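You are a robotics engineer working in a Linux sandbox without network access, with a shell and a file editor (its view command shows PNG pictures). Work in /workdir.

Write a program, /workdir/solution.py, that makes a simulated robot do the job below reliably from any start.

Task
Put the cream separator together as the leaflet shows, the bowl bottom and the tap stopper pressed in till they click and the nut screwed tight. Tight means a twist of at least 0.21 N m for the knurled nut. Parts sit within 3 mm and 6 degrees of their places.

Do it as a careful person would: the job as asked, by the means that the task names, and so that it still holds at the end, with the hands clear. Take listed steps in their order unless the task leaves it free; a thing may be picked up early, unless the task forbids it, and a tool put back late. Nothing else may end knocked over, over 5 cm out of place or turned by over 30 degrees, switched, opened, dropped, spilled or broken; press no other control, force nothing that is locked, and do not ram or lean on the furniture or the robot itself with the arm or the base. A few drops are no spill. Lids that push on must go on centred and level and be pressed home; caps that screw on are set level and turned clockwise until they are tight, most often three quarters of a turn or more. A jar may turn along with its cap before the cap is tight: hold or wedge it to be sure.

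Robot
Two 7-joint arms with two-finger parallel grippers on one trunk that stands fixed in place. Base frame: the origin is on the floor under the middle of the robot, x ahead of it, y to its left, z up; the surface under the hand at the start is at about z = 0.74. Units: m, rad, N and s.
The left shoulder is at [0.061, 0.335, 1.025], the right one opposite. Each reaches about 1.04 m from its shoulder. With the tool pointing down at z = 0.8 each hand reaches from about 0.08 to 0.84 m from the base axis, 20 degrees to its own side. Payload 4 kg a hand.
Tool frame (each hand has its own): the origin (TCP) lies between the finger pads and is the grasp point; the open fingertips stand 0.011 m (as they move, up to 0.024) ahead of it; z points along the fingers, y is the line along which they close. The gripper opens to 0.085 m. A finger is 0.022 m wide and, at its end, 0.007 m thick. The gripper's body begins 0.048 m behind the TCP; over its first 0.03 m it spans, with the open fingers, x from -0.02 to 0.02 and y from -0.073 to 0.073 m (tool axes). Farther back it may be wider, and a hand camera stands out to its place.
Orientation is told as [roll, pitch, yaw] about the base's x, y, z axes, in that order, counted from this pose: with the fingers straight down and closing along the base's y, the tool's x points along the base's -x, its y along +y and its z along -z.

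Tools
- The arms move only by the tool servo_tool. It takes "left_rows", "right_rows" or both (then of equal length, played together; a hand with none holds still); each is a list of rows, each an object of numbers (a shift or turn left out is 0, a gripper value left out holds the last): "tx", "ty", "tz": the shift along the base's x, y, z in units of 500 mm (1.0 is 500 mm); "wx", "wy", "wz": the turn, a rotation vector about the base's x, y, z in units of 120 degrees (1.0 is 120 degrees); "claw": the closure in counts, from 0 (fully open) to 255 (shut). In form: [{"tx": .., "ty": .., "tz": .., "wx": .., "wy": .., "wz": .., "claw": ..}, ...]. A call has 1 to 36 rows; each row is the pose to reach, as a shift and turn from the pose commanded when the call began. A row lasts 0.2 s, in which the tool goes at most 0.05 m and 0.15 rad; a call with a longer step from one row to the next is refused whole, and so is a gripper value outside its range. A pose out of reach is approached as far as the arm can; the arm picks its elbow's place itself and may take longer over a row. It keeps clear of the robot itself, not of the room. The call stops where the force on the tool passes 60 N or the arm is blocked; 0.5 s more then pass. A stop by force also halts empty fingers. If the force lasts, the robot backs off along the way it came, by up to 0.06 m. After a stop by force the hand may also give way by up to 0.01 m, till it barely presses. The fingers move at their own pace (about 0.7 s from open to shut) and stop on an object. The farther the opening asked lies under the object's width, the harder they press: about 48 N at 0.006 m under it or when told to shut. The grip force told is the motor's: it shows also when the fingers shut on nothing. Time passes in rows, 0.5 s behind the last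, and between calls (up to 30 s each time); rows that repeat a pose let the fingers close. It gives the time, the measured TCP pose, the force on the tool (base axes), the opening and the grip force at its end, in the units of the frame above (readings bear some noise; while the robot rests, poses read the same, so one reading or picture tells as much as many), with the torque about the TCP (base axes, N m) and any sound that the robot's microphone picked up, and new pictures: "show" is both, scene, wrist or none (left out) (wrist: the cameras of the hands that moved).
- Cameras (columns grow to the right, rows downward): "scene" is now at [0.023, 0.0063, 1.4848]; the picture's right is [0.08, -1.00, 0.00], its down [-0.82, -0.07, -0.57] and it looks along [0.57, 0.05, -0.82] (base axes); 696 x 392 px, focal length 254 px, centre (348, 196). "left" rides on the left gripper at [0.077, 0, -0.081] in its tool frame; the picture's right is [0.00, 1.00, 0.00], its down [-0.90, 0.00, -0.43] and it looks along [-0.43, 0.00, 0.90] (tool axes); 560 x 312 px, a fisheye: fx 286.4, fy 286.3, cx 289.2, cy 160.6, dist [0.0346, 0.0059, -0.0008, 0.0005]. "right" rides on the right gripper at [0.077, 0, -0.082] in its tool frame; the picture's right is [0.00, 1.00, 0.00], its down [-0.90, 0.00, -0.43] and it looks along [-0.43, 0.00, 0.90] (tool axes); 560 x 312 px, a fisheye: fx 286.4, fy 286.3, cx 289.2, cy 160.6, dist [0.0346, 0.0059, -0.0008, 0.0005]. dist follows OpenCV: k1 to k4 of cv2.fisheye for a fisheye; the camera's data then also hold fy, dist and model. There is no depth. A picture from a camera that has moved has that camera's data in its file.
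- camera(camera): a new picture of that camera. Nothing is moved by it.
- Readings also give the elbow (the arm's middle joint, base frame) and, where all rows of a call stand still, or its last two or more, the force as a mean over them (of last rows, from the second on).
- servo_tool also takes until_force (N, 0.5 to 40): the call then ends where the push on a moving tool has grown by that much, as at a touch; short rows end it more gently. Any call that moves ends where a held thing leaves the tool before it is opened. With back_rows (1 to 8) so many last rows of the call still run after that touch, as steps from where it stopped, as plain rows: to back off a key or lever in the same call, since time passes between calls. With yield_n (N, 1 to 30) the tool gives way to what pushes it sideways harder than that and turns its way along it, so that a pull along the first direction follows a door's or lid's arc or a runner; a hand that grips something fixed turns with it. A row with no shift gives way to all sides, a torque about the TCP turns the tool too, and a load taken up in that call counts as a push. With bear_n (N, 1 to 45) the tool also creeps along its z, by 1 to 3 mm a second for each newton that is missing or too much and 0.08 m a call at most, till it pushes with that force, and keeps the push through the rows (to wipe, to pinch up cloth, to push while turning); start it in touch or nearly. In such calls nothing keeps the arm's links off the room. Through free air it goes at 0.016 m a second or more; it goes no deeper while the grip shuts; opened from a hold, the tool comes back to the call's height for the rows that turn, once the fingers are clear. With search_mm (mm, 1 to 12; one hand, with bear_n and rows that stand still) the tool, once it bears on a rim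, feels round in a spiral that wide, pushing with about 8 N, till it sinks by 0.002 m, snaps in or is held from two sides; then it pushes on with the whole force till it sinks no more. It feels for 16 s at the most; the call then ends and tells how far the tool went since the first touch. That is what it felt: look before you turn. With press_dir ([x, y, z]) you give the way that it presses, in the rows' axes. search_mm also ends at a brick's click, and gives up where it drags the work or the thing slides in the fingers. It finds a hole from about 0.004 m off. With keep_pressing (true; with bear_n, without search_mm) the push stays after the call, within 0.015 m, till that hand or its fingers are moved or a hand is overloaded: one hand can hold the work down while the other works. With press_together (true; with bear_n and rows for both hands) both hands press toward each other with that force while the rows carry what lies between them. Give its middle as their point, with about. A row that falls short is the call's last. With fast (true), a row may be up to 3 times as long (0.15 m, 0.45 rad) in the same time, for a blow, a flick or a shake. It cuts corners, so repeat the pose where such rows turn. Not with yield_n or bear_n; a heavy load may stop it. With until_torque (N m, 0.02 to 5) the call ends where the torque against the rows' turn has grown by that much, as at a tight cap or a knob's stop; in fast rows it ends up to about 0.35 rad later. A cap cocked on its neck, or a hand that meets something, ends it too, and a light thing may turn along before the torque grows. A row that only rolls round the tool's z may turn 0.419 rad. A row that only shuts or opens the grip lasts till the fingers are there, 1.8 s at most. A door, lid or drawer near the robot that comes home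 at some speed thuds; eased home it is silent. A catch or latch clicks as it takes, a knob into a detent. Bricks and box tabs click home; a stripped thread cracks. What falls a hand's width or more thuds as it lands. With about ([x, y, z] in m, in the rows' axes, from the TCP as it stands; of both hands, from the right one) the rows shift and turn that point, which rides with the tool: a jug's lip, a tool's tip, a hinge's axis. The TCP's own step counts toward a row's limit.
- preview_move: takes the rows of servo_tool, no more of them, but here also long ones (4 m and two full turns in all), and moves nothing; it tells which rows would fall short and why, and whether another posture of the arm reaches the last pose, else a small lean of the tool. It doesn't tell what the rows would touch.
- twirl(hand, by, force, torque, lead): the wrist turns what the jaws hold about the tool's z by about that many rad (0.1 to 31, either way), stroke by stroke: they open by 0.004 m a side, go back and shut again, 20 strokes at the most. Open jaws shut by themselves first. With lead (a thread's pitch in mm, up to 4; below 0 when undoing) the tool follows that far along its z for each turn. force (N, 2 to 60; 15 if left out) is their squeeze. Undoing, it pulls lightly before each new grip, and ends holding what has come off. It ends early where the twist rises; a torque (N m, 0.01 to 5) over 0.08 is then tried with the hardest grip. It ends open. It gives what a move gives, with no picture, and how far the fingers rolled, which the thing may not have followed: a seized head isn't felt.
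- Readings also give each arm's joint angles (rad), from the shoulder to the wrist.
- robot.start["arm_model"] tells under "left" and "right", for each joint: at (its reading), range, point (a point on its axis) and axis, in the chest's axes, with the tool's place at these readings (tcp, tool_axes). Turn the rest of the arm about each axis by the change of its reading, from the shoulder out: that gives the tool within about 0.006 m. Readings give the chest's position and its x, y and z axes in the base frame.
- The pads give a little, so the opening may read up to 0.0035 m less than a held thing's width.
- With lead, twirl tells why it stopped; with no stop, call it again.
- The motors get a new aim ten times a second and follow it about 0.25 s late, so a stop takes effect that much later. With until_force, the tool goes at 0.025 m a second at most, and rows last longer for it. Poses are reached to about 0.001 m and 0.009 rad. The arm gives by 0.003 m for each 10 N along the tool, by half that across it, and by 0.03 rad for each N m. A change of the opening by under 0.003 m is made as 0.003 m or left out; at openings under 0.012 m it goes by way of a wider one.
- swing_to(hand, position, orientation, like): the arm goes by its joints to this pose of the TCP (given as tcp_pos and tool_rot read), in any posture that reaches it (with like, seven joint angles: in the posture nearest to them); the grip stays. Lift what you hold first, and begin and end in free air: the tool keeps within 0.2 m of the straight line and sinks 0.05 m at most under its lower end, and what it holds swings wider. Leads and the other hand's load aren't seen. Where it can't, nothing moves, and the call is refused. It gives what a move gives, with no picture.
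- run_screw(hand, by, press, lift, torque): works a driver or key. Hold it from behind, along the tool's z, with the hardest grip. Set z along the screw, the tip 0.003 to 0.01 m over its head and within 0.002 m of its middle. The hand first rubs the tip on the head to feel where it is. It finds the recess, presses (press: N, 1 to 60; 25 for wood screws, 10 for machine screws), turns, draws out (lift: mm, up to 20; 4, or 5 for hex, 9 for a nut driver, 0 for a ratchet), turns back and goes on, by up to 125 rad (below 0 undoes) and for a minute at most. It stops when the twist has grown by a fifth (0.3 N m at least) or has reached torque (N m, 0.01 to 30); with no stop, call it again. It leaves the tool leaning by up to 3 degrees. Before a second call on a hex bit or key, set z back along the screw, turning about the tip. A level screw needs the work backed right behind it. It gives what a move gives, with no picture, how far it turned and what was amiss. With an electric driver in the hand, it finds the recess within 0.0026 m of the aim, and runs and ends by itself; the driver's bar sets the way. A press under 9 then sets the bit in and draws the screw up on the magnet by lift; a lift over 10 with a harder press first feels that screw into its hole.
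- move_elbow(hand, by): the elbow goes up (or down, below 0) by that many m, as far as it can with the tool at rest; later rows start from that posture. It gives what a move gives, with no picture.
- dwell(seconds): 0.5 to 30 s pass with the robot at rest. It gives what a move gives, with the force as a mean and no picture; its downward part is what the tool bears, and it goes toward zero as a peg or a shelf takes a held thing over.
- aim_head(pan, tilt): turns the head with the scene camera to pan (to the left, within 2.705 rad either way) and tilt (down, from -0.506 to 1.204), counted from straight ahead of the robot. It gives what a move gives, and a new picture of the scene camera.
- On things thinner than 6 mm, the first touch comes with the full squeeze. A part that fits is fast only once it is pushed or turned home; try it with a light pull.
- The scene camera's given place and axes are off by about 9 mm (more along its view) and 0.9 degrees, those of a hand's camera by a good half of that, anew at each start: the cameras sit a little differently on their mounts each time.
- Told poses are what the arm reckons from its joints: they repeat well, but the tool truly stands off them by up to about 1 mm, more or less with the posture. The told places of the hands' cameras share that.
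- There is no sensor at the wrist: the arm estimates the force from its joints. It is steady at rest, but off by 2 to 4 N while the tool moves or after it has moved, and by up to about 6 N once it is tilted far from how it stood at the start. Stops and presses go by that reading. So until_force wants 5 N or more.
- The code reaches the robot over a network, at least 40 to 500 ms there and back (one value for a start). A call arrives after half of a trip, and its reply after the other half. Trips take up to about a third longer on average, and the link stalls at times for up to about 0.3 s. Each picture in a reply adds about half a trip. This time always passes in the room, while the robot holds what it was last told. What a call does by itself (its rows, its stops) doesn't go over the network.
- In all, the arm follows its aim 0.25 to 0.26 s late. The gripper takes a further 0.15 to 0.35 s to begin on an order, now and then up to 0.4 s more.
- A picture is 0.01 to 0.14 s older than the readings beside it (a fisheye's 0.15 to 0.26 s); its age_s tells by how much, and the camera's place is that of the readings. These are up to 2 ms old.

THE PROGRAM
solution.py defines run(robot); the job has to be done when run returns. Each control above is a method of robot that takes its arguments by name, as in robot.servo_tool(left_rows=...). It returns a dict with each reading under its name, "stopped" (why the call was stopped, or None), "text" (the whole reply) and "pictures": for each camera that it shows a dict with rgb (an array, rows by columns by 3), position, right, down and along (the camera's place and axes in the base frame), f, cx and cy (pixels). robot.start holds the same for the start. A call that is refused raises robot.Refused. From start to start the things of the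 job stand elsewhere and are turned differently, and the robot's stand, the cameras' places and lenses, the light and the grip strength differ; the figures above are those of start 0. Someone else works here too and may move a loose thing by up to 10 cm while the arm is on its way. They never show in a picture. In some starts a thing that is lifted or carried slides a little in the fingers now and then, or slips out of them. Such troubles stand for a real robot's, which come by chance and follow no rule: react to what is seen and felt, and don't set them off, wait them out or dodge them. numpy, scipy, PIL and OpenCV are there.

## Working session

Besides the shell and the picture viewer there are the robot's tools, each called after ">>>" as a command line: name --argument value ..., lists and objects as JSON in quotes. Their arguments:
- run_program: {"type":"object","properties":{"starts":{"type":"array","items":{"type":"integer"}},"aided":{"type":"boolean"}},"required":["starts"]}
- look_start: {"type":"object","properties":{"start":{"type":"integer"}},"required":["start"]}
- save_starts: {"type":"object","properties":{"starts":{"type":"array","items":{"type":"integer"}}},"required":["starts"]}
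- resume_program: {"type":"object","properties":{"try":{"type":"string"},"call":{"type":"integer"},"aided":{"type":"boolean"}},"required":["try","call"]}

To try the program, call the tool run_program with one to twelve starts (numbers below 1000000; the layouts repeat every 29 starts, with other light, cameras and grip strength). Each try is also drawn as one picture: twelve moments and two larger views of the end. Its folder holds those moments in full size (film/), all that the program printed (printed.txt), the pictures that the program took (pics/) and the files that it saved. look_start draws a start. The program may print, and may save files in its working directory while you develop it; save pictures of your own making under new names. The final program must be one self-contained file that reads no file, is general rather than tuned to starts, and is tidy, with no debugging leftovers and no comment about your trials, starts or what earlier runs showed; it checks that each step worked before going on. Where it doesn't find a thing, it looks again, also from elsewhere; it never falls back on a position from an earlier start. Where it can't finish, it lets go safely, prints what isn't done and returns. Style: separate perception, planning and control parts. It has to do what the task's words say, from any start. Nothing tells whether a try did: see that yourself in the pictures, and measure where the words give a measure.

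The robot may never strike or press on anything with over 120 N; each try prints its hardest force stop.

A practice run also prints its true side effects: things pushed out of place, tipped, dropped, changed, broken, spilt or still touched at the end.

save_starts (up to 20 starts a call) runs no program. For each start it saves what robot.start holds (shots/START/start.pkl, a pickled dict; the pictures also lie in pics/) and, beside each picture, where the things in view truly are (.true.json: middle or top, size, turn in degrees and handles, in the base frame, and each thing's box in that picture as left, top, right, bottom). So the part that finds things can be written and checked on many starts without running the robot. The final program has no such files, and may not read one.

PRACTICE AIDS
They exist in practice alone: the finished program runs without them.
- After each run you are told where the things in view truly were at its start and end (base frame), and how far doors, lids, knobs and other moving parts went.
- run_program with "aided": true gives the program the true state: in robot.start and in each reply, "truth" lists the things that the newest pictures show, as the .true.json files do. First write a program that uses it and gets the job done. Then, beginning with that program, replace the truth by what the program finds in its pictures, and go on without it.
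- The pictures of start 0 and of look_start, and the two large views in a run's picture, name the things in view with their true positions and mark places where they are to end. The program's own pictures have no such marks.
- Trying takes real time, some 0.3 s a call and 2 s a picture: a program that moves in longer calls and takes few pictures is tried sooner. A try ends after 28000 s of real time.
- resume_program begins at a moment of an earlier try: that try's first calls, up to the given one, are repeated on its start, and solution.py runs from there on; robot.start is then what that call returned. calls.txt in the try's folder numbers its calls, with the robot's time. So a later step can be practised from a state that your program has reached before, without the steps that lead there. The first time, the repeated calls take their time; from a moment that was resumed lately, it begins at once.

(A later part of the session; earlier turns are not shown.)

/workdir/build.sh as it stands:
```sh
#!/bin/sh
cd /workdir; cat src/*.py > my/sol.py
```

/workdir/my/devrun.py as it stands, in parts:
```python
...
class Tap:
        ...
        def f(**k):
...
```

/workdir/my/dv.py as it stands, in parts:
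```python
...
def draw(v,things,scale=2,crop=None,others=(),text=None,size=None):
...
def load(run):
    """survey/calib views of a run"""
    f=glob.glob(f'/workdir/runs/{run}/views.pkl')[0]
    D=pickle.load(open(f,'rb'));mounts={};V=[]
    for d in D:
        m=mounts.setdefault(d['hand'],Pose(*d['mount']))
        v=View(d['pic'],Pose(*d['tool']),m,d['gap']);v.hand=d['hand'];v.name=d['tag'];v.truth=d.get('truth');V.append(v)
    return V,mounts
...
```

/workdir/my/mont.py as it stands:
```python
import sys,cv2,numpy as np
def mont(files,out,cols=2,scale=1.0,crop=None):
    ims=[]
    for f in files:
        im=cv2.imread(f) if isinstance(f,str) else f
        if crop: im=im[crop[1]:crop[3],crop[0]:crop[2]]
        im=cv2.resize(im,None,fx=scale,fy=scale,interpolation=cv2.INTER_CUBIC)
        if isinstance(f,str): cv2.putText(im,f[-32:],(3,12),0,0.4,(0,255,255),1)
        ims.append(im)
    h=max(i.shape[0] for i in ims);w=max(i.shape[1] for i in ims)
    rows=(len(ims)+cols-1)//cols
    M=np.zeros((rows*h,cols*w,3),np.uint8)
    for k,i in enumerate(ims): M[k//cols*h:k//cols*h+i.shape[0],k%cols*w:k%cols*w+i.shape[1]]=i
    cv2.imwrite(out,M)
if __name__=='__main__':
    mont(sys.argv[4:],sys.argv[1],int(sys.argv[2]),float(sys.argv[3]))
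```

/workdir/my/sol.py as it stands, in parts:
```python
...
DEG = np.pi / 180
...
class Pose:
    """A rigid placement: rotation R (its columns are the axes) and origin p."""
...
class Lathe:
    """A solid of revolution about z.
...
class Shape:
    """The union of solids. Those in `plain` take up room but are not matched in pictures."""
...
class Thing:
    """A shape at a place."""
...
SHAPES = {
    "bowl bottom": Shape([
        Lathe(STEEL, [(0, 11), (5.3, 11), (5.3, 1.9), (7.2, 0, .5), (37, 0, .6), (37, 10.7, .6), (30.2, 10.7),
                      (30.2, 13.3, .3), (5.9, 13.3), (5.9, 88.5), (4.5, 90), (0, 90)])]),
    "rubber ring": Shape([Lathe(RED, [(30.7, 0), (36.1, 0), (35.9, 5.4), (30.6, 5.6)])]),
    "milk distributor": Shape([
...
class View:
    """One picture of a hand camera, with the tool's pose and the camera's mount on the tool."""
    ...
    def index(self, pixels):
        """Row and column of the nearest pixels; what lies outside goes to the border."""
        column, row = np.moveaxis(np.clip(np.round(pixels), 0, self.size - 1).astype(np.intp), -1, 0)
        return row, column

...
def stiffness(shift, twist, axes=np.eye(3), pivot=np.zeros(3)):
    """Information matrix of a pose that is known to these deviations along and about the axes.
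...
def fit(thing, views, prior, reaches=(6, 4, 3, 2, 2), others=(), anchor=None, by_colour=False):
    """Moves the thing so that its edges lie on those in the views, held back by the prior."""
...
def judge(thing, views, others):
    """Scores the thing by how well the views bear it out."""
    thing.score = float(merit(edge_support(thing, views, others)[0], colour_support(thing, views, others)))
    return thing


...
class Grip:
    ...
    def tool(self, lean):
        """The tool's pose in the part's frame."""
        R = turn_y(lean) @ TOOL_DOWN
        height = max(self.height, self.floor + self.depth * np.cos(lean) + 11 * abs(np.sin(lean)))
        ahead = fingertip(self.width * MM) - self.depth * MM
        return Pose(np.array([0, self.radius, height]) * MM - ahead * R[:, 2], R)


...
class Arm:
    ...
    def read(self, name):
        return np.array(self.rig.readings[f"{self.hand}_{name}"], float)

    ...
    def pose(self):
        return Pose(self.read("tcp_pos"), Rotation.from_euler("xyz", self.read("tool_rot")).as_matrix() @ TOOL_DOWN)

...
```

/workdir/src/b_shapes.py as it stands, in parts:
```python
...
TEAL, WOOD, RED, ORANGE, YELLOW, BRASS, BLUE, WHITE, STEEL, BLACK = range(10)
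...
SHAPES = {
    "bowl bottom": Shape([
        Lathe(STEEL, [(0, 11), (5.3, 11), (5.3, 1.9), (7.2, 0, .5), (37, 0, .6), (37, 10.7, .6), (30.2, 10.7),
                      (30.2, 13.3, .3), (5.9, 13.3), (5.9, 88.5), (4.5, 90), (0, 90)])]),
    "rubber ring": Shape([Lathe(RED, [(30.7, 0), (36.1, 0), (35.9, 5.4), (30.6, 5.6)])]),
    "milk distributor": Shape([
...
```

```bash
cd /workdir; sed -n '/== step 0/,$p' runs/011_start0/log.txt | cut -c1-330 | head -70
```

```text
== step 0 after call 72
73 t156 w202 servo_tool right {'right_rows': 14} p[424.3 -54.1 924.9] F[ 0.  -1.9  1.1] g85.1  right joints allow a turn about the tool's z of: [3.84, -4.189]
74 t156 w202 servo_tool right {'right_rows': 2} p[424.2 -54.  924.9] F[ 0.1 -1.9  1.1] g85.1  right joints allow a turn about the tool's z of: [3.84, -4.189]
76 t161 w207 servo_tool right {'right_rows': 18} p[401.1 -54.1 925.6] F[-0.3 -0.4 -0.7] g85.1  right joints allow a turn about the tool's z of: [5.934, -2.269]
77 t162 w208 servo_tool right {'right_rows': 2} p[401.1 -54.1 925.3] F[-0.3 -0.3 -0.8] g85.1  right joints allow a turn about the tool's z of: [5.934, -2.269]
   rest bowl bottom True s0.48 p[ 418.7 -101.8  778.2] d[0.8 0.3 0. ] t111.0
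   rest knurled nut True s0.80 p[354.5 -89.5 740. ] d[0.7 0.2 0. ] t0.0
   plan bowl bottom right finalTrue c2.1 lean66 tilt45/66 drop0 h42
79 t165 w211 servo_tool right {'right_rows': 10} p[412.1 -54.5 816.9] F[-1.1  0.8  2.2] g31.9  right joints allow a turn about the tool's z of: [4.712, -2.967]
80 t166 w212 servo_tool right {'right_rows': 2} p[412.2 -54.5 817.2] F[-1.1  0.8  2.2] g31.9  right joints allow a turn about the tool's z of: [4.712, -2.967]
   rest bowl bottom True s0.42 p[ 418.7 -101.8  778.6] d[-0.   0.   0.4] t111.1
   rest knurled nut True s0.79 p[354.6 -89.5 740.1] d[ 0.1 -0.   0.1] t0.0
82 t168 w216 servo_tool right {'right_rows': 4, 'until_force': 10.0} p[412.3 -54.3 772.2] F[-1.5 -0.6  3.3] g31.9  right joints allow a turn about the tool's z of: [4.712, -2.967]
83 t170 w218 servo_tool right {'right_rows': 1} p[412.3 -54.2 772.5] F[-1.4 -0.3  3.1] g14.1  right joints allow a turn about the tool's z of: [4.712, -2.967]
84 t171 w220 servo_tool right {'right_rows': 3} p[412.  -54.6 817.6] F[ 0.1 -1.1 -1.5] g14.1  right joints allow a turn about the tool's z of: [4.712, -2.967]
85 t172 w221 servo_tool right {'right_rows': 2} p[412.  -54.7 817.4] F[ 0.2 -1.1 -1.5] g14.1  right joints allow a turn about the tool's z of: [4.712, -2.967]
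   held bowl bottom s0.36 d[0.5 0.1 1.5] r[-0.3 -0.1  0.2]
87 t177 w231 servo_tool right {'right_rows': 23} p[581.  -11.  897.4] F[ 0.  -1.4 -2.9] g14.1  right joints allow a turn about the tool's z of: [5.236, -1.571]
88 t178 w233 servo_tool right {'right_rows': 2} p[581.1 -11.3 897.4] F[-0.2 -1.3 -3.9] g14.1  right joints allow a turn about the tool's z of: [5.236, -1.571]
   held bowl bottom s0.44 d[ 0.8 -0.1 -1.8] r[ 0.3  0.4 -0.3]
90 t179 w235 servo_tool right {'right_rows': 1} p[581.1  -9.9 896.3] F[-1.5 -2.4 -2.5] g14.1  right joints allow a turn about the tool's z of: [5.236, -1.571]
91 t180 w237 servo_tool right {'right_rows': 2} p[581.  -10.2 896. ] F[-1.6 -2.4 -2.5] g14.1  right joints allow a turn about the tool's z of: [5.236, -1.571]
   held bowl bottom s0.47 d[ 0.8 -0.  -2.2] r[ 0.1 -0.2 -0.3]
93 t181 w239 servo_tool right {'right_rows': 1} p[579.8  -9.3 894.4] F[ 0.  -2.3 -3.7] g14.1  right joints allow a turn about the tool's z of: [5.236, -1.571]
94 t182 w241 servo_tool right {'right_rows': 2} p[579.9  -9.4 894.7] F[ 0.1 -2.4 -3.8] g14.1  right joints allow a turn about the tool's z of: [5.236, -1.571]
   held bowl bottom s0.51 d[ 0.3  0.  -1.3] r[-0.1 -0.1  0. ]
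96 t183 w243 servo_tool right {'right_rows': 1} p[579.8  -8.2 892.8] F[ 0.2 -0.8 -3.6] g14.1  right joints allow a turn about the tool's z of: [5.236, -1.571]
97 t184 w245 servo_tool right {'right_rows': 3, 'until_force': 8.0} p[580.6  -8.4 886.3] F[-0.9 -2.2 -3.8] g14.1 STOP stopped in row 2 (right hand): the force on the tool changed by as much as was asked; the commanded pose now lies on the row's line, as far along as the tool got right joints allow a turn about the tool's z of: [
98 t185 w246 servo_tool right {'right_rows': 2} p[579.7  -9.1 886.1] F[-0.6 -3.  -2.3] g14.1  right joints allow a turn about the tool's z of: [5.236, -1.571]
##   bowl bottom: rests 12.8 mm over its place
99 t188 w251 servo_tool right {'right_rows': 12, 'bear_n': 45, 'press_dir': [0, 0, -1]} p[580.2  -9.1 865.5] F[ -9.4 -12.8  38.5] g13.6  right joints allow a turn about the tool's z of: [5.236, -1.396] heard: snap
100 t191 w254 servo_tool right {'right_rows': 1} p[580.2  -9.1 865.4] F[-1.  -2.1 -1.8] g31.7  right joints allow a turn about the tool's z of: [5.236, -1.571]
101 t192 w255 servo_tool right {'right_rows': 3} p[579.5  -7.7 883.4] F[ 0.1 -1.8 -2.1] g31.7  right joints allow a turn about the tool's z of: [5.236, -1.571]
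102 t193 w256 servo_tool right {'right_rows': 2} p[579.5  -7.6 883.4] F[ 0.1 -1.7 -2.1] g31.7  right joints allow a turn about the tool's z of: [5.236, -1.571]
104 t196 w260 servo_tool right {'right_rows': 12} p[571.    5.2 998.8] F[-0.8 -0.3  1.3] g85.1  right joints allow a turn about the tool's z of: [4.887, -1.92]
105 t197 w261 servo_tool right {'right_rows': 2} p[570.9   5.1 999.1] F[-0.8 -0.3  1.3] g85.1  right joints allow a turn about the tool's z of: [4.887, -1.92]
##   bowl bottom: seen at [ 0.3 -0.2  1.1] tilt 0.3 score 0.53
== step 1 after call 106
107 t202 w266 servo_tool right {'right_rows': 18} p[ 563.4 -399.7  917.1] F[0.2 0.  0.2] g85.1  right joints allow a turn about the tool's z of: [3.84, -3.665]
108 t203 w267 servo_tool right {'right_rows': 2} p[ 563.4 -399.9  917.3] F[0.1 0.  0.2] g85.1  right joints allow a turn about the tool's z of: [3.84, -3.665]
   rest cone disc True s0.76 p[ 463.9 -397.9  761.5] d[0.1 0.2 0. ] t0.0
   rest necked disc True s0.81 p[ 553.8 -309.7  761.5] d[0.1 0.5 0. ] t0.0
   rest rubber ring True s0.75 p[ 552.  -399.7  760. ] d[ 0.3  0.5 -0.1] t0.0
   rest tap stopper True s0.50 p[ 689.6 -389.1  761.8] d[ 0.5  0.7 -0.1] t95.1
   plan rubber ring right finalTrue c1.0 lean36 tilt36/36 drop3 h0
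110 t207 w272 servo_tool right {'right_rows': 14} p[ 585.2 -411.6  831.5] F[-2.5 -1.4  0.3] g14.7  right joints allow a turn about the tool's z of: [2.443, -4.887]
111 t208 w273 servo_tool right {'right_rows': 2} p[ 585.1 -411.2  831.6] F[-1.8 -1.5  0.5] g14.7  right joints allow a turn about the tool's z of: [2.443, -4.887]
   rest cone disc True s0.63 p[ 463.8 -397.9  761.6] d[-0.1 -0.   0.1] t0.0
   rest necked disc True s0.69 p[ 553.7 -309.7  761.5] d[-0. -0. -0.] t0.0
   rest rubber ring True s0.79 p[ 551.8 -399.6  760. ] d[-0.2  0.  -0. ] t0.0
   rest tap stopper True s0.80 p[ 689.8 -389.3  762. ] d[ 0.2 -0.2  0.2] t95.2
113 t211 w276 servo_tool right {'right_rows': 4, 'until_force': 10.0} p[ 584.9 -410.6  786.3] F[-1.4 -1.5 -0.4] g14.7  right joints allow a turn about the tool's z of: [2.618, -4.887]
114 t212 w279 servo_tool right {'right_rows': 1} p[ 585.  -410.6  786.5] F[-1.4 -1.9 -0.2] g4.8  right joints allow a turn about the tool's z of: [2.618, -4.887]
115 t213 w281 servo_tool right {'right_rows': 3} p[ 584.6 -410.6  832. ] F[-1.1 -2.2 -3. ] g4.8  right joints allow a turn about the tool's z of: [2.443, -4.887]
116 t214 w283 servo_tool right {'right_rows': 2} p[ 584.7 -410.7  831.5] F[-1.2 -2.3 -3.1] g4.8  right joints allow a turn about the tool's z of: [2.443, -4.887]
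   held rubber ring s0.60 d[ 2.6 -0.2  0.7] r[-1.2 -0.8  0.9]
118 t219 w293 servo_tool right {'right_rows': 22} p[ 570.8 -161.3  886.2] F[ 1.1 -1.5  0.2] g4.8  right joints allow a turn about the tool's z of: [3.84, -2.967]
119 t222 w297 servo_tool right {'right_rows': 11} p[539.5   0.9 895.8] F[-0.9 -0.1  2.5] g0.0 STOP stopped in row 11 (right hand): the held thing left the tool; the commanded pose is now the measured one right joints allow a turn about the tool's z of: [4.363, -2.269] stopped in row 11 (right hand): the held thing left the tool;
##   rubber ring: the arm fell short on its way
120 t223 w300 servo_tool right {'right_rows': 2} p[540.2  -0.1 888.7] F[-1.8  0.4  1.5] g0.0  right joints allow a turn about the tool's z of: [4.363, -2.269]
121 t224 w303 servo_tool right {'right_rows': 2} p[540.2   0.  889.1] F[-1.8  0.3  1.6] g0.0  right joints allow a turn about the tool's z of: [4.363, -2.269]
   held rubber ring s0.27 d[1.9 0.1 3.3] r[ 1.6 20.5 -1.4]
123 t226 w305 servo_tool right {'right_rows': 1} p[540.2   0.  889. ] F[-1.9  0.4  1.5] g14.7  right joints allow a turn about the tool's z of: [4.363, -2.269]
124 t229 w308 servo_tool right {'right_rows': 13} p[ 518.   -33.6 1031. ] F[-0.6 -0.4  0.4] g85.1  right joints allow a turn about the tool's z of: [3.665, -3.84]
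125 t230 w309 servo_tool right {'right_rows': 2} p[ 517.9  -33.2 1030.7] F[-0.3 -0.2  0.2] g85.1  right joints allow a turn about the tool's z of: [3.665, -3.84]
127 t233 w313 servo_tool right {'right_rows': 14} p[ 593.2  -32.6 1035. ] F[-1.1 -1.1 -1.1] g85.1  right joints allow a turn about the tool's z of: [1.745, -4.712]
128 t234 w314 servo_tool right {'right_rows': 2} p[ 592.9  -32.4 1035.3] F[-1.2 -1.2 -1.4] g85.1  right joints allow a turn about the tool's z of: [1.745, -4.712]
130 t239 w318 servo_tool right {'right_rows': 18} p[ 561.4   -0.1 1031.1] F[-0.5 -1.9  0. ] g85.1  right joints allow a turn about the tool's z of: [4.014, -2.618]
131 t242 w320 servo_tool right {'right_rows': 12} p[ 543.2   17.9 1035.1] F[-1.8 -1.5 -0.8] g85.1  right joints allow a turn about the tool's z of: [5.411, -1.396]
132 t242 w321 servo_tool right {'right_rows': 2} p[ 543.3   17.8 1035. ] F[-1.7 -1.5 -0.8] g85.1  right joints allow a turn about the tool's z of: [5.411, -1.396]
```

View /workdir/runs/011_start0/film.png

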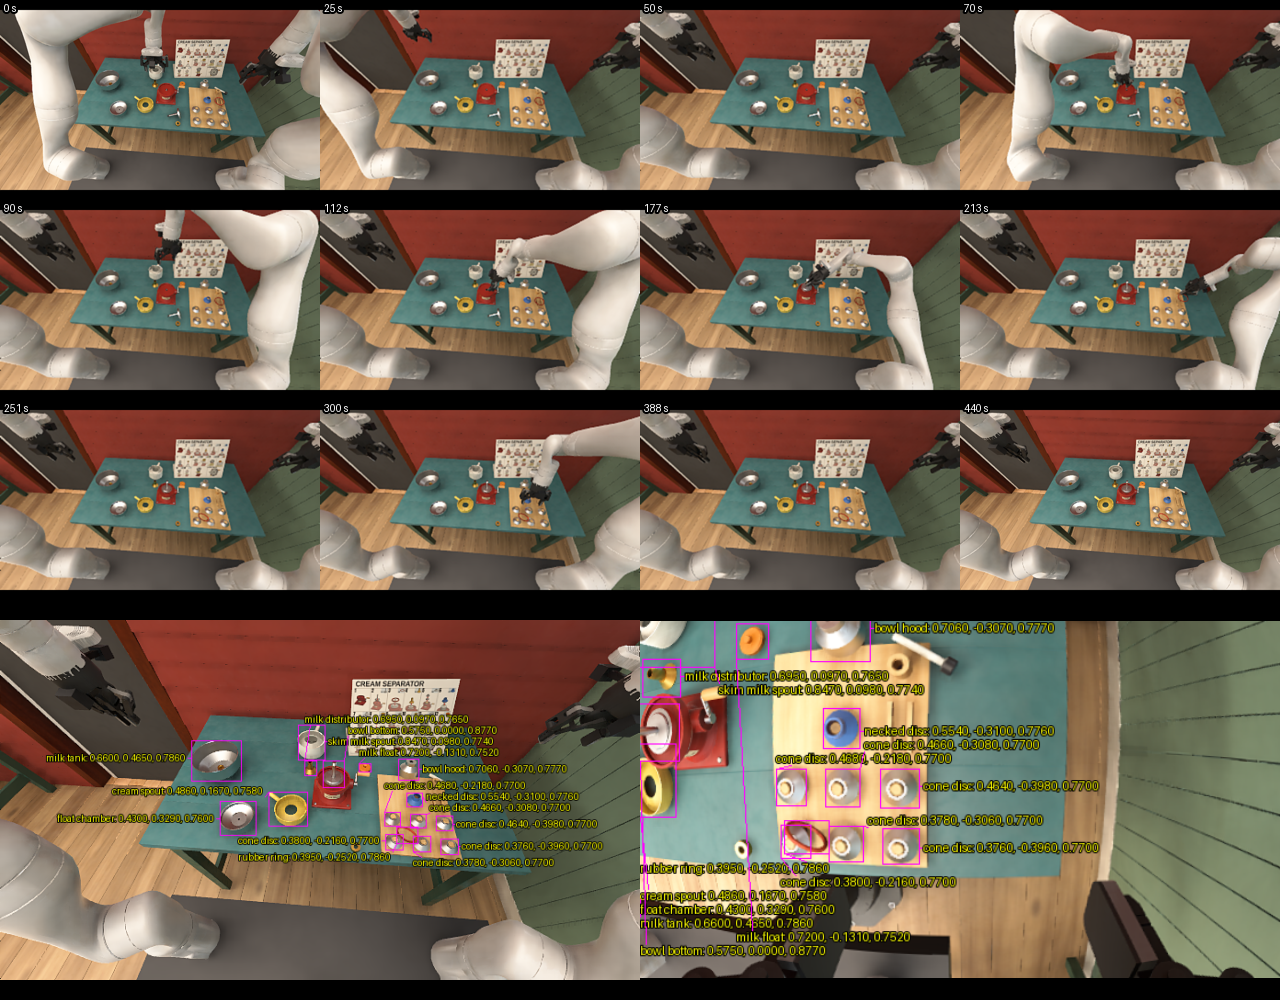

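```bash
cd /workdir; sed -i 's/extra=\[l for l in r\[.text.\].split(.\\n.) if l and not re.match(r.(time|left_|right_|chest|head pan).,l)\]/extra=[l for l in r["text"].split("\\n") if l and not re.match(r"(time|left_|right_|chest|head pan|\\w+ joints allow|stopped in)",l)]/; s/str(r\[.stopped.\]) if/str(r["stopped"])[:90] if/' my/devrun.py; grep -n "extra=" my/devrun.py | cut -c1-200
cat > my/fv.py <<'EOF'
from dv import *
import json
def fits(run):
    F,M=pickle.load(open(f'/workdir/runs/{run}/fits.pkl','rb'));M={h:Pose(*M[h]) for h in M}
    I={f[1]['n']:f[1] for f in F if f[0]=='view'}
    files=sorted(glob.glob(f'/workdir/runs/{run}/pics/*.png'));off=0
    def view(n):
        i=I[n];f=f"/workdir/runs/{run}/pics/{n:03d}_{i['hand']}.png"
        v=View({**i['pic'],'rgb':cv2.imread(f)[...,::-1]},Pose(*i['tool']),M[i['hand']],i['gap']);v.name=str(n);v.info=i;v.hand=i['hand'];return v
    return [(f[0],f[1],Thing(f[2][0],SHAPES[f[2][0]],Pose(f[2][1],f[2][2]),f[2][3])) for f in F if f[0]!='view'],view,I
if __name__=='__main__':
    run=sys.argv[1];F,view,I=fits(run);ims=[]
    for a in sys.argv[3:]:
        n=int(a.rstrip('rf'));v=view(n);T=[t for k,ns,t in F if n==ns[-1]]
        if a[-1]=='f' or not T: ims.append(draw(v,T,1));continue
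        t=min(T,key=lambda t:np.linalg.norm(t.centre-v.tool.p))
        ims.append(draw(v,[] if a[-1]=='r' else [t],crop=(t.centre,t.shape.radius*1.15),text=f'{n} {t.name} {t.score:.2f}',size=420))
    mont(ims,'/workdir/my/a.png',int(sys.argv[2]))
EOF
python my/fv.py 011_start0 3 81 86 95 95r 112 117; sed -n '/^132 /,$p' runs/011_start0/log.txt | sed 's/right joints allow.*\]//' | cut -c1-250 | grep -n -B2 "##" | head -30
```

```text
16:            extra=[l for l in r["text"].split("\n") if l and not re.match(r"(time|left_|right_|chest|head pan|\w+ joints allow|stopped in)",l)]
25-164 t288 w364 servo_tool right {'right_rows': 2} p[ 472.  -119.5 1105.5] F[-1.6 -1.8  1.2] g85.1  
26-166 t292 w368 servo_tool right {'right_rows': 10} p[ 470.5 -499.  1140.6] F[-2.4 -2.5  0.3] g85.1  
27:##   rubber ring: the rubber ring is not in the fingers
--
39-174 t321 w406 swing_to right {} p[ 469.8 -499.9 1139.8] F[-1.6 -1.5 -0.6] g85.1  
40-175 t326 w411 servo_tool left {'left_rows': 22} p[ 345.3 -186.9  856.4] F[ 0.5 -0.8 -0.9] g15.2  left hand out of reach, approached as far as the arm can: row 20 (row 20: the arm would meet the other arm; short by 0.017 m and 0.035 rad) left joints a
41:##   rubber ring: the arm fell short on its way
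--
51-   rest cone disc True s0.64 p[ 465.8 -308.3  761.5] d[-0.   0.1  0. ] t0.0
52-   rest rubber ring True s0.79 p[ 397.2 -254.2  786.1] d[0.1 0.  0.4] t90.0
53:##   rubber ring: no grip on the rubber ring has room
--
65-191 t388 w492 swing_to right {} p[ 469.7 -500.  1139.7] F[-2.  -1.1  0.4] g85.1  
66-192 t393 w498 servo_tool left {'left_rows': 22} p[ 345.6 -187.5  856.6] F[ 0.9  0.4 -0.9] g15.2  left hand out of reach, approached as far as the arm can: row 20 (row 20: the arm would meet the other arm; short by 0.017 m and 0.035 rad) left joints a
67:##   rubber ring: the arm fell short on its way
--
82-203 t427 w534 servo_tool left {'left_rows': 18} p[558.6 168.8 977. ] F[ 0.2  0.7 -0.1] g15.2  left joints allow a turn about the tool's z of: [2.094, -5.585]
83-204 t430 w537 servo_tool left {'left_rows': 18} p[ 401.9 -180.2  909.9] F[ 2.  -0.2 -0.4] g15.2  left hand out of reach, approached as far as the arm can: row 13 (row 13: the arm would meet the other arm; short by 0.011 m and 0.035 rad) left joints a
84:##   rubber ring: the arm fell short on its way[ WARN:0@0.329] global loadsave.cpp:275 findDecoder imread_('/workdir/runs/011_start0/pics/081_right.png'): can't open/read file: check file path/integrity
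Traceback (most recent call last):
  File "/workdir/my/fv.py", line 14, in <module>
    n=int(a.rstrip('rf'));v=view(n);T=[t for k,ns,t in F if n==ns[-1]]
                            ~~~~^^^
  File "/workdir/my/fv.py", line 9, in view
    v=View({**i['pic'],'rgb':cv2.imread(f)[...,::-1]},Pose(*i['tool']),M[i['hand']],i['gap']);v.name=str(n);v.info=i;v.hand=i['hand'];return v
                             ~~~~~~~~~~~~~^^^^^^^^^^
TypeError: 'NoneType' object is not subscriptable
```

View /workdir/my/a.png

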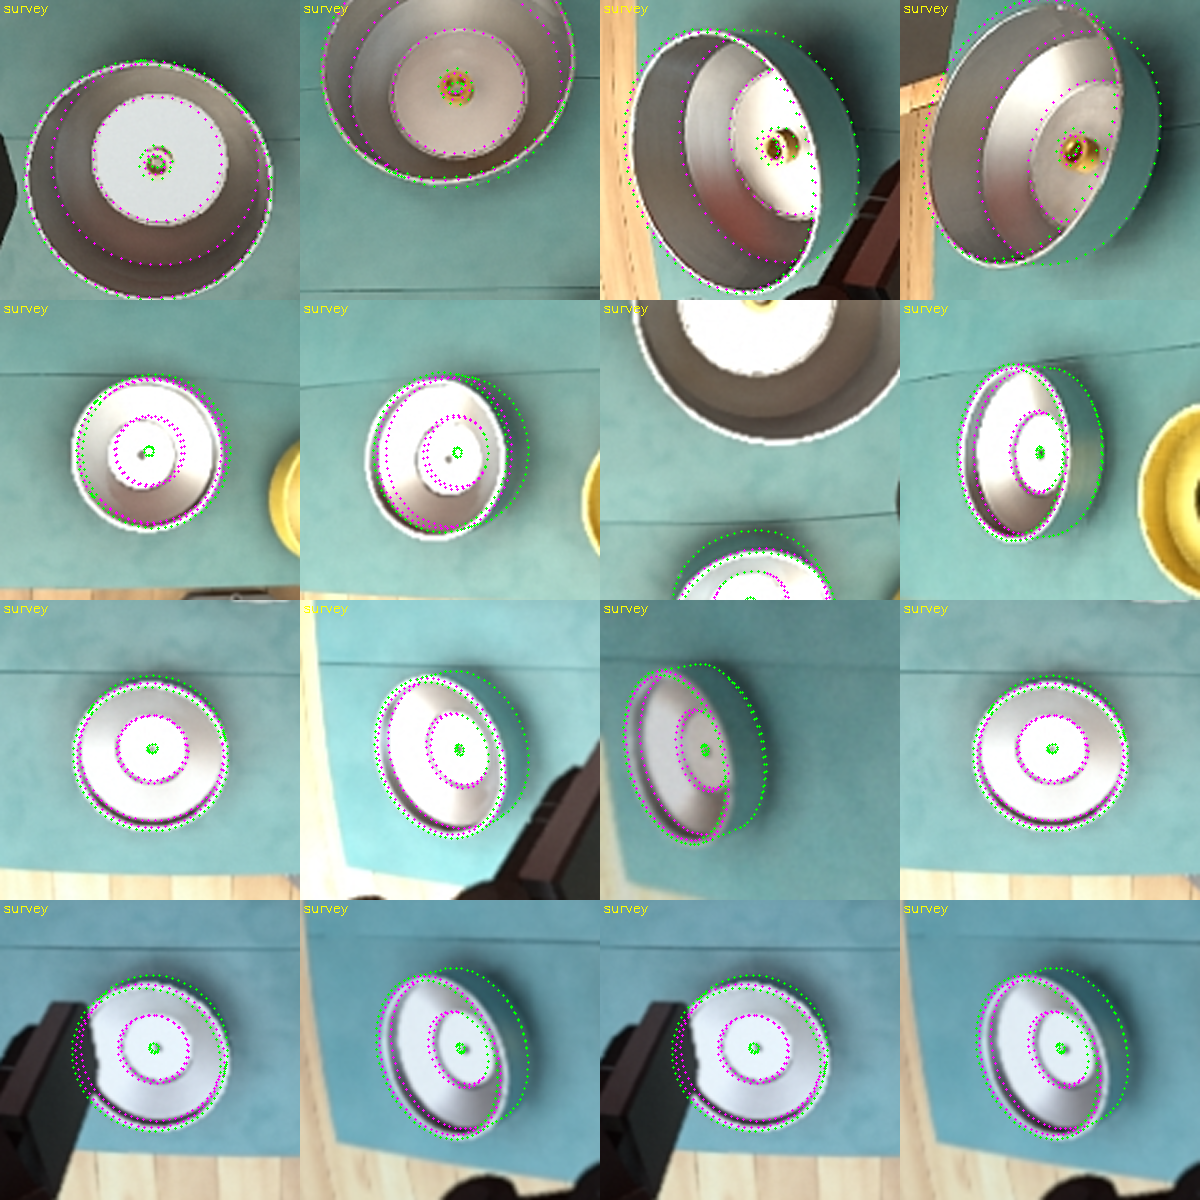

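```bash
cd /workdir; ls runs/011_start0/pics | grep png | tr '\n' ' '; sed -n 78,84p runs/011_start0/calls.txt; grep -c camera runs/011_start0/calls.txt; cat runs/011_start0/pics/$(ls runs/011_start0/pics | grep json | tail -1) | head -c 600
```

```text
000_left.png 000_right.png 000_scene.png 009_left.png 013_left.png 016_left.png 020_left.png 025_right.png 028_right.png 032_right.png 035_right.png 042_left.png 046_left.png 049_left.png 053_left.png 056_left.png 060_left.png 068_right.png 072_right.png 075_right.png 079_right.png 082_right.png 086_right.png 093_right.png 096_right.png 100_right.png 105_right.png 109_right.png 112_right.png 115_right.png 124_right.png 127_right.png 131_right.png 134_right.png 140_right.png 145_right.png 150_right.png 153_right.png 158_right.png 166_left.png 169_left.png 172_left.png 176_left.png 183_right.png 187_right.png 190_right.png 193_right.png 198_right.png 201_right.png 211_right.png 214_right.png 218_right.png 221_right.png 230_right.png 234_right.png 78 161.8 s camera
79 164.6 s servo_tool
80 165.6 s servo_tool
81 165.7 s camera
82 168.2 s servo_tool
83 169.6 s servo_tool
84 170.7 s servo_tool
52
{"position": [0.3448, -0.1647, 1.0063], "right": [0.8668, 0.4986, -0.003], "down": [0.4068, -0.7039, 0.5824], "along": [0.2883, -0.506, -0.8129], "f": 286.4, "cx": 289.2, "cy": 160.6, "fy": 286.3, "dist": [0.0346, 0.0059, -0.0008, 0.0005], "model": "fisheye", "age_s": 0.207}
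```

```bash
cd /workdir; python - <<'EOF'
p='my/fv.py';s=open(p).read()
s=s.replace("""    files=sorted(glob.glob(f'/workdir/runs/{run}/pics/*.png'));off=0
""","""    files=sorted(glob.glob(f'/workdir/runs/{run}/pics/*.png'),key=lambda f:int(f.split('/')[-1].split('_')[0]));files=dict(zip(sorted(I)[::-1],files[::-1]))
""").replace("""f=f"/workdir/runs/{run}/pics/{n:03d}_{i['hand']}.png\"""","f=files[n]")
open(p,'w').write(s)
EOF
python my/fv.py 011_start0 3 81 86 95 95r 112 117
```

```text
(no output)
```

View /workdir/my/a.png

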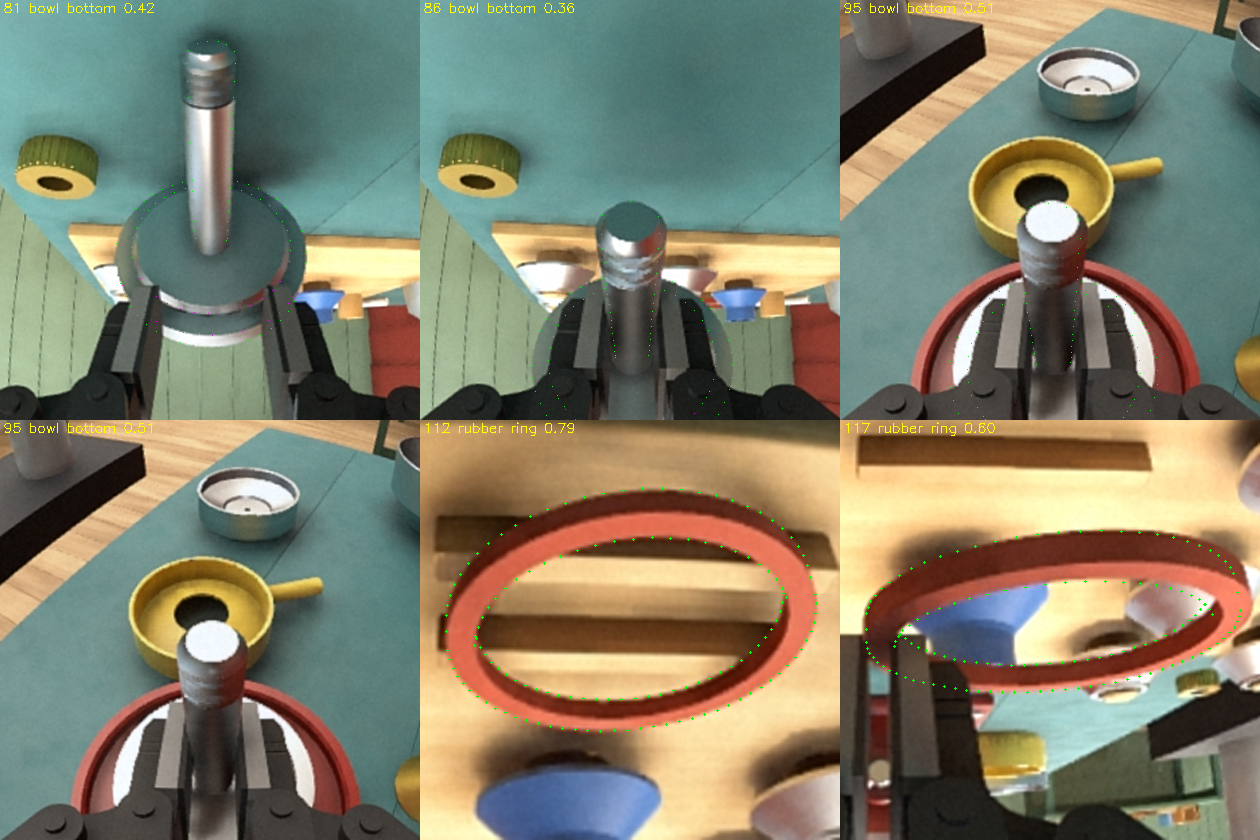

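```bash
cd /workdir; cat my/refine.py | head -70; python my/fv.py 011_start0 2 103f 106f 117f 122f 126f 129f
```

```text
"""joint refinement of shapes, mounts and poses over many runs"""
from dv import *
import copy
def solid_rows(solid,pl,sl):
    """pl: local points, sl: slope in shape frame. returns (mask, rows)"""
    q=solid.frame.local(pl);s=sl@solid.frame.R
    on=np.abs(solid.distance(pl))<5e-5
    if isinstance(solid,Box):
        rows=np.zeros((len(q),6))
        for k in range(3):
            rows[:,k]=s[:,k]*(np.abs(q[:,k]+solid.half[k])<1e-5);rows[:,3+k]=s[:,k]*(np.abs(q[:,k]-solid.half[k])<1e-5)
        return rows*on[:,None]
    n=len(solid.start);r=np.hypot(q[:,0],q[:,1]);sr=(s[:,0]*q[:,0]+s[:,1]*q[:,1])/(r+1e-9);sz=s[:,2]
    d=np.stack([r,q[:,2]],1)[:,None]-solid.start;t=np.clip((d*solid.step).sum(2)/solid.length**2,0,1)
    k=np.linalg.norm(d-t[...,None]*solid.step,axis=2).argmin(1);i=np.arange(len(q));t=t[i,k]
    rows=np.zeros((len(q),n,2));rows[i,k]+=(1-t)[:,None]*np.c_[sr,sz];rows[i,(k+1)%n]+=t[:,None]*np.c_[sr,sz]
    return rows.reshape(len(q),-1)*on[:,None]
def npar(s): return 6 if isinstance(s,Box) else 2*len(s.start)
def apply(solid,d):
    if isinstance(solid,Box):
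        lo,hi=-solid.half+d[:3],solid.half+d[3:];solid.half=(hi-lo)/2;solid.frame=solid.frame@Pose((lo+hi)/2)
    else:
        o=(solid.start+d.reshape(-1,2)*np.c_[solid.start[:,0]>0,np.ones(len(solid.start))])/MM
        solid.__init__(solid.colour,np.c_[o,solid.crease],solid.frame)
def main(runs,iters,extra=(),free_fingers=True):
    data=[(r,*saved(r)) for r in runs]+list(extra)
    shapes={n:s for n,s in SHAPES.items() if n!='leaflet'}
    for g in (0.085,0.03): shapes[g]=Shape(finger_pads(g),plain=finger_links(g));shapes[g].spacing=1.5*MM
    N=0;pi={}
    for n,s in shapes.items():
        for j,so in enumerate(s.seen): pi[n,j]=np.arange(N,N+npar(so));N+=npar(so)
    NP=N;total=np.zeros(NP);mi={};ti={};anch={}
    for r,V,m,K in data:
        for h in m: mi[r,h]=np.arange(N,N+6);N+=6
        K[:]=[t for t in K if t.name!='leaflet']
        for t in K:
            ti[t]=np.arange(N,N+6);N+=6
            if t.name=='base': t.pose=Pose([round((t.pose.p[0]-0.025)/0.05)*0.05+0.025,round(t.pose.p[1]/0.05)*0.05,0.74],turn_z(-np.pi/2));anch[t]=(t.pose,stiffness([.0005,.0005,1e-5],1e-5))
            elif t.pose.tilt<7*DEG:
                z=min([0.74,0.75] if t.name not in('cone disc','necked disc','rubber ring') else [0.76 if t.name=='rubber ring' else 0.7615],key=lambda z:abs(z-t.pose.p[2]))
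                t.pose=Pose([*t.pose.p[:2],z],turn_z(t.pose.yaw));anch[t]=(t.pose,stiffness([.01,.01,1e-4],[1e-4,1e-4,.3]))
            else: anch[t]=(t.pose,stiffness(.01,.2))
    for it,reach in enumerate(iters):
        A=np.zeros((N,N));b=np.zeros(N);sup={}
        def add(idx,rows,M,sc=1):
            tr=sc*M.trust(reach)/EDGE_NOISE**2;A[np.ix_(idx,idx)]+=rows.T@(rows*tr[:,None]);b[idx]+=rows.T@(tr*M.miss)
        def srows(key,t,M):
            pl=t.pose.local(M.points);sl=M.slope@t.pose.R
            return [pi[key,j] for j in range(len(t.shape.seen))],[solid_rows(so,pl,sl) for so in t.shape.seen]
        for r,V,m,K in data:
            for v in V:
                mr=lambda M:-M.rows(v.camera.p)@np.kron(np.eye(2),v.tool.R)
                for t in K:
                    u=v.project(t.centre)
                    if t.name!='board' and not(-40<u[0]<600 and -40<u[1]<350): continue
                    M=match_edges(v,t,reach,[o for o in K if o is not t and o.name!='board'])
                    if len(M.miss)<8: continue
                    s=(M.weight*M.strength*np.exp(-(M.miss/1.5)**2)).sum()/(M.weight.sum()+1e-9);sup.setdefault(t.name,[]).append(s)
                    if s<0.25 and it>1: continue
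                    ii,rr=srows(t.name,t,M);add(np.concatenate([mi[r,v.hand],ti[t]]+ii),np.hstack([mr(M),M.rows(t.centre)]+rr),M)
                g=min((0.085,0.03),key=lambda g:abs(g-v.gap))
                if abs(g-v.gap)<0.001:
                    f=Thing('f',shapes[g],v.tool);M=match_edges(v,f,reach,behind_fingers=False);ii,rr=srows(g,f,M)
                    add(np.concatenate([mi[r,v.hand]]+ii),np.hstack([mr(M)]+rr),M,0.1)
        A[np.arange(NP),np.arange(NP)]+=1/(0.7*MM)**2 if it>0 else 1e14;b[:NP]-=total/(0.7*MM)**2*0.2
        for k,i in mi.items(): A[np.ix_(i,i)]+=stiffness(.02,.05)
        for t,i in ti.items(): A[np.ix_(i,i)]+=anch[t][1];b[i]-=anch[t][1]@offset_of(t.pose,anch[t][0],t.shape.centre)
        d=np.linalg.solve(A,b);total+=d[:NP]
        for (n,j),i in pi.items(): apply(shapes[n].seen[j],d[i])
        for r,V,m,K in data:
```

View /workdir/my/a.png

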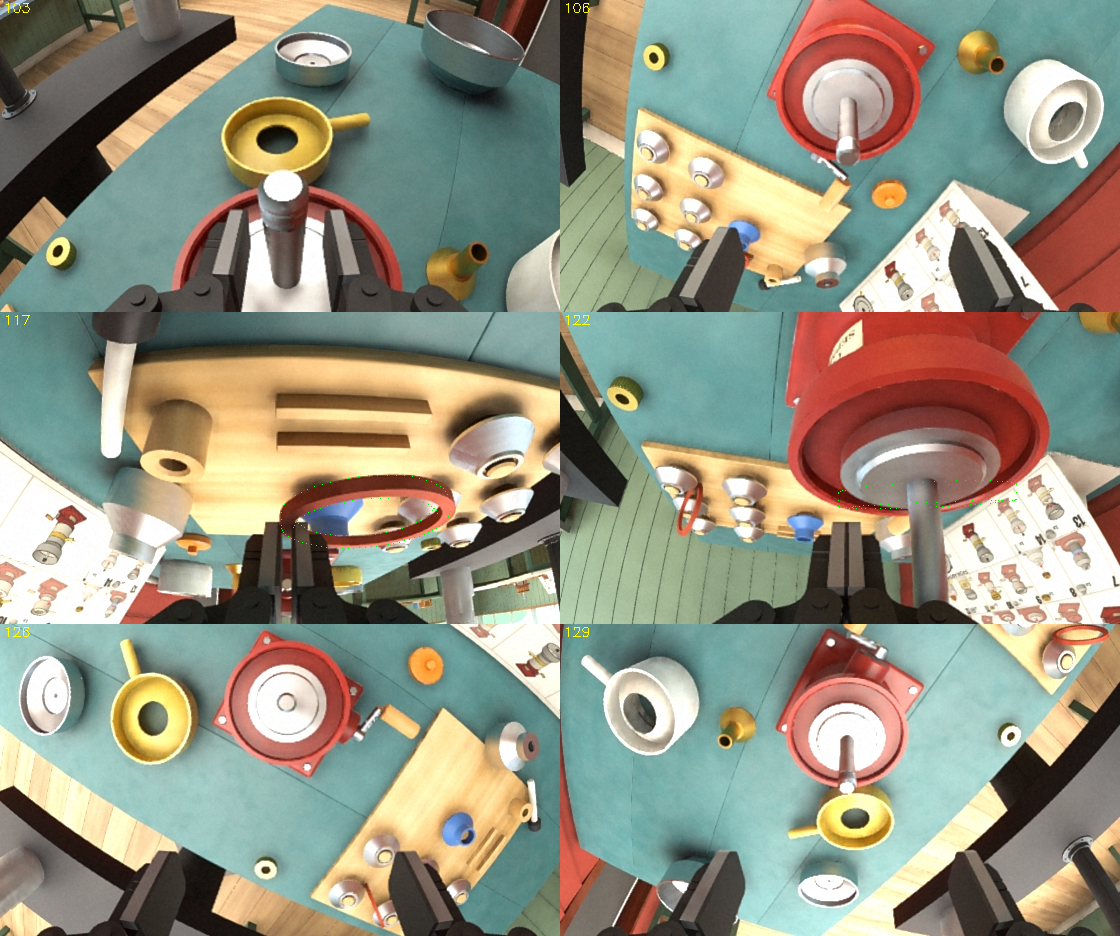

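```bash
cd /workdir; python - <<'EOF'
import re
p='src/b_shapes.py';s=open(p).read()
i=s.index('    "bowl bottom": Shape([');j=s.index('    "rubber ring"')
s=s[:i]+'''    "bowl bottom": Shape([
        Lathe(STEEL, [(0, 11), (5.3, 11), (5.3, 1.9), (7.2, 0, .5), (37, 0, .6), (37, 10, .6), (30.2, 10),
                      (30.2, 12, .3), (28.5, 14, .6), (7, 14), (7, 72, .5), (7, 87.5), (5, 90, .6), (0, 90)])]),
'''+s[j:]
open(p,'w').write(s)
EOF
./build.sh; cd my; python - <<'EOF'
from fv import *
F,view,I=fits('011_start0')
t=Thing('b',SHAPES['bowl bottom'],Pose([0.575,0,0.832]))
ims=[]
for n in (122,106,129):
    v=view(n);ims.append(draw(v,[t],crop=(t.centre,0.06),size=600))
tt=[x for k,ns,x in F if ns[-1]==81 and x.name=='bowl bottom'][0]
tt=judge(fit(tt,[view(n) for n in(75,78,81)],stiffness(.003,.05)),[view(81)],());print(tt.score,tt.pose.p*1000,tt.pose.tilt/DEG)
ims.append(draw(view(81),[tt],crop=(tt.centre,0.06),size=600))
mont(ims,'a.png',2)
EOF
```

```text
0.5450548097526088 [ 418.644 -101.591  778.296] 111.34382448812813
```

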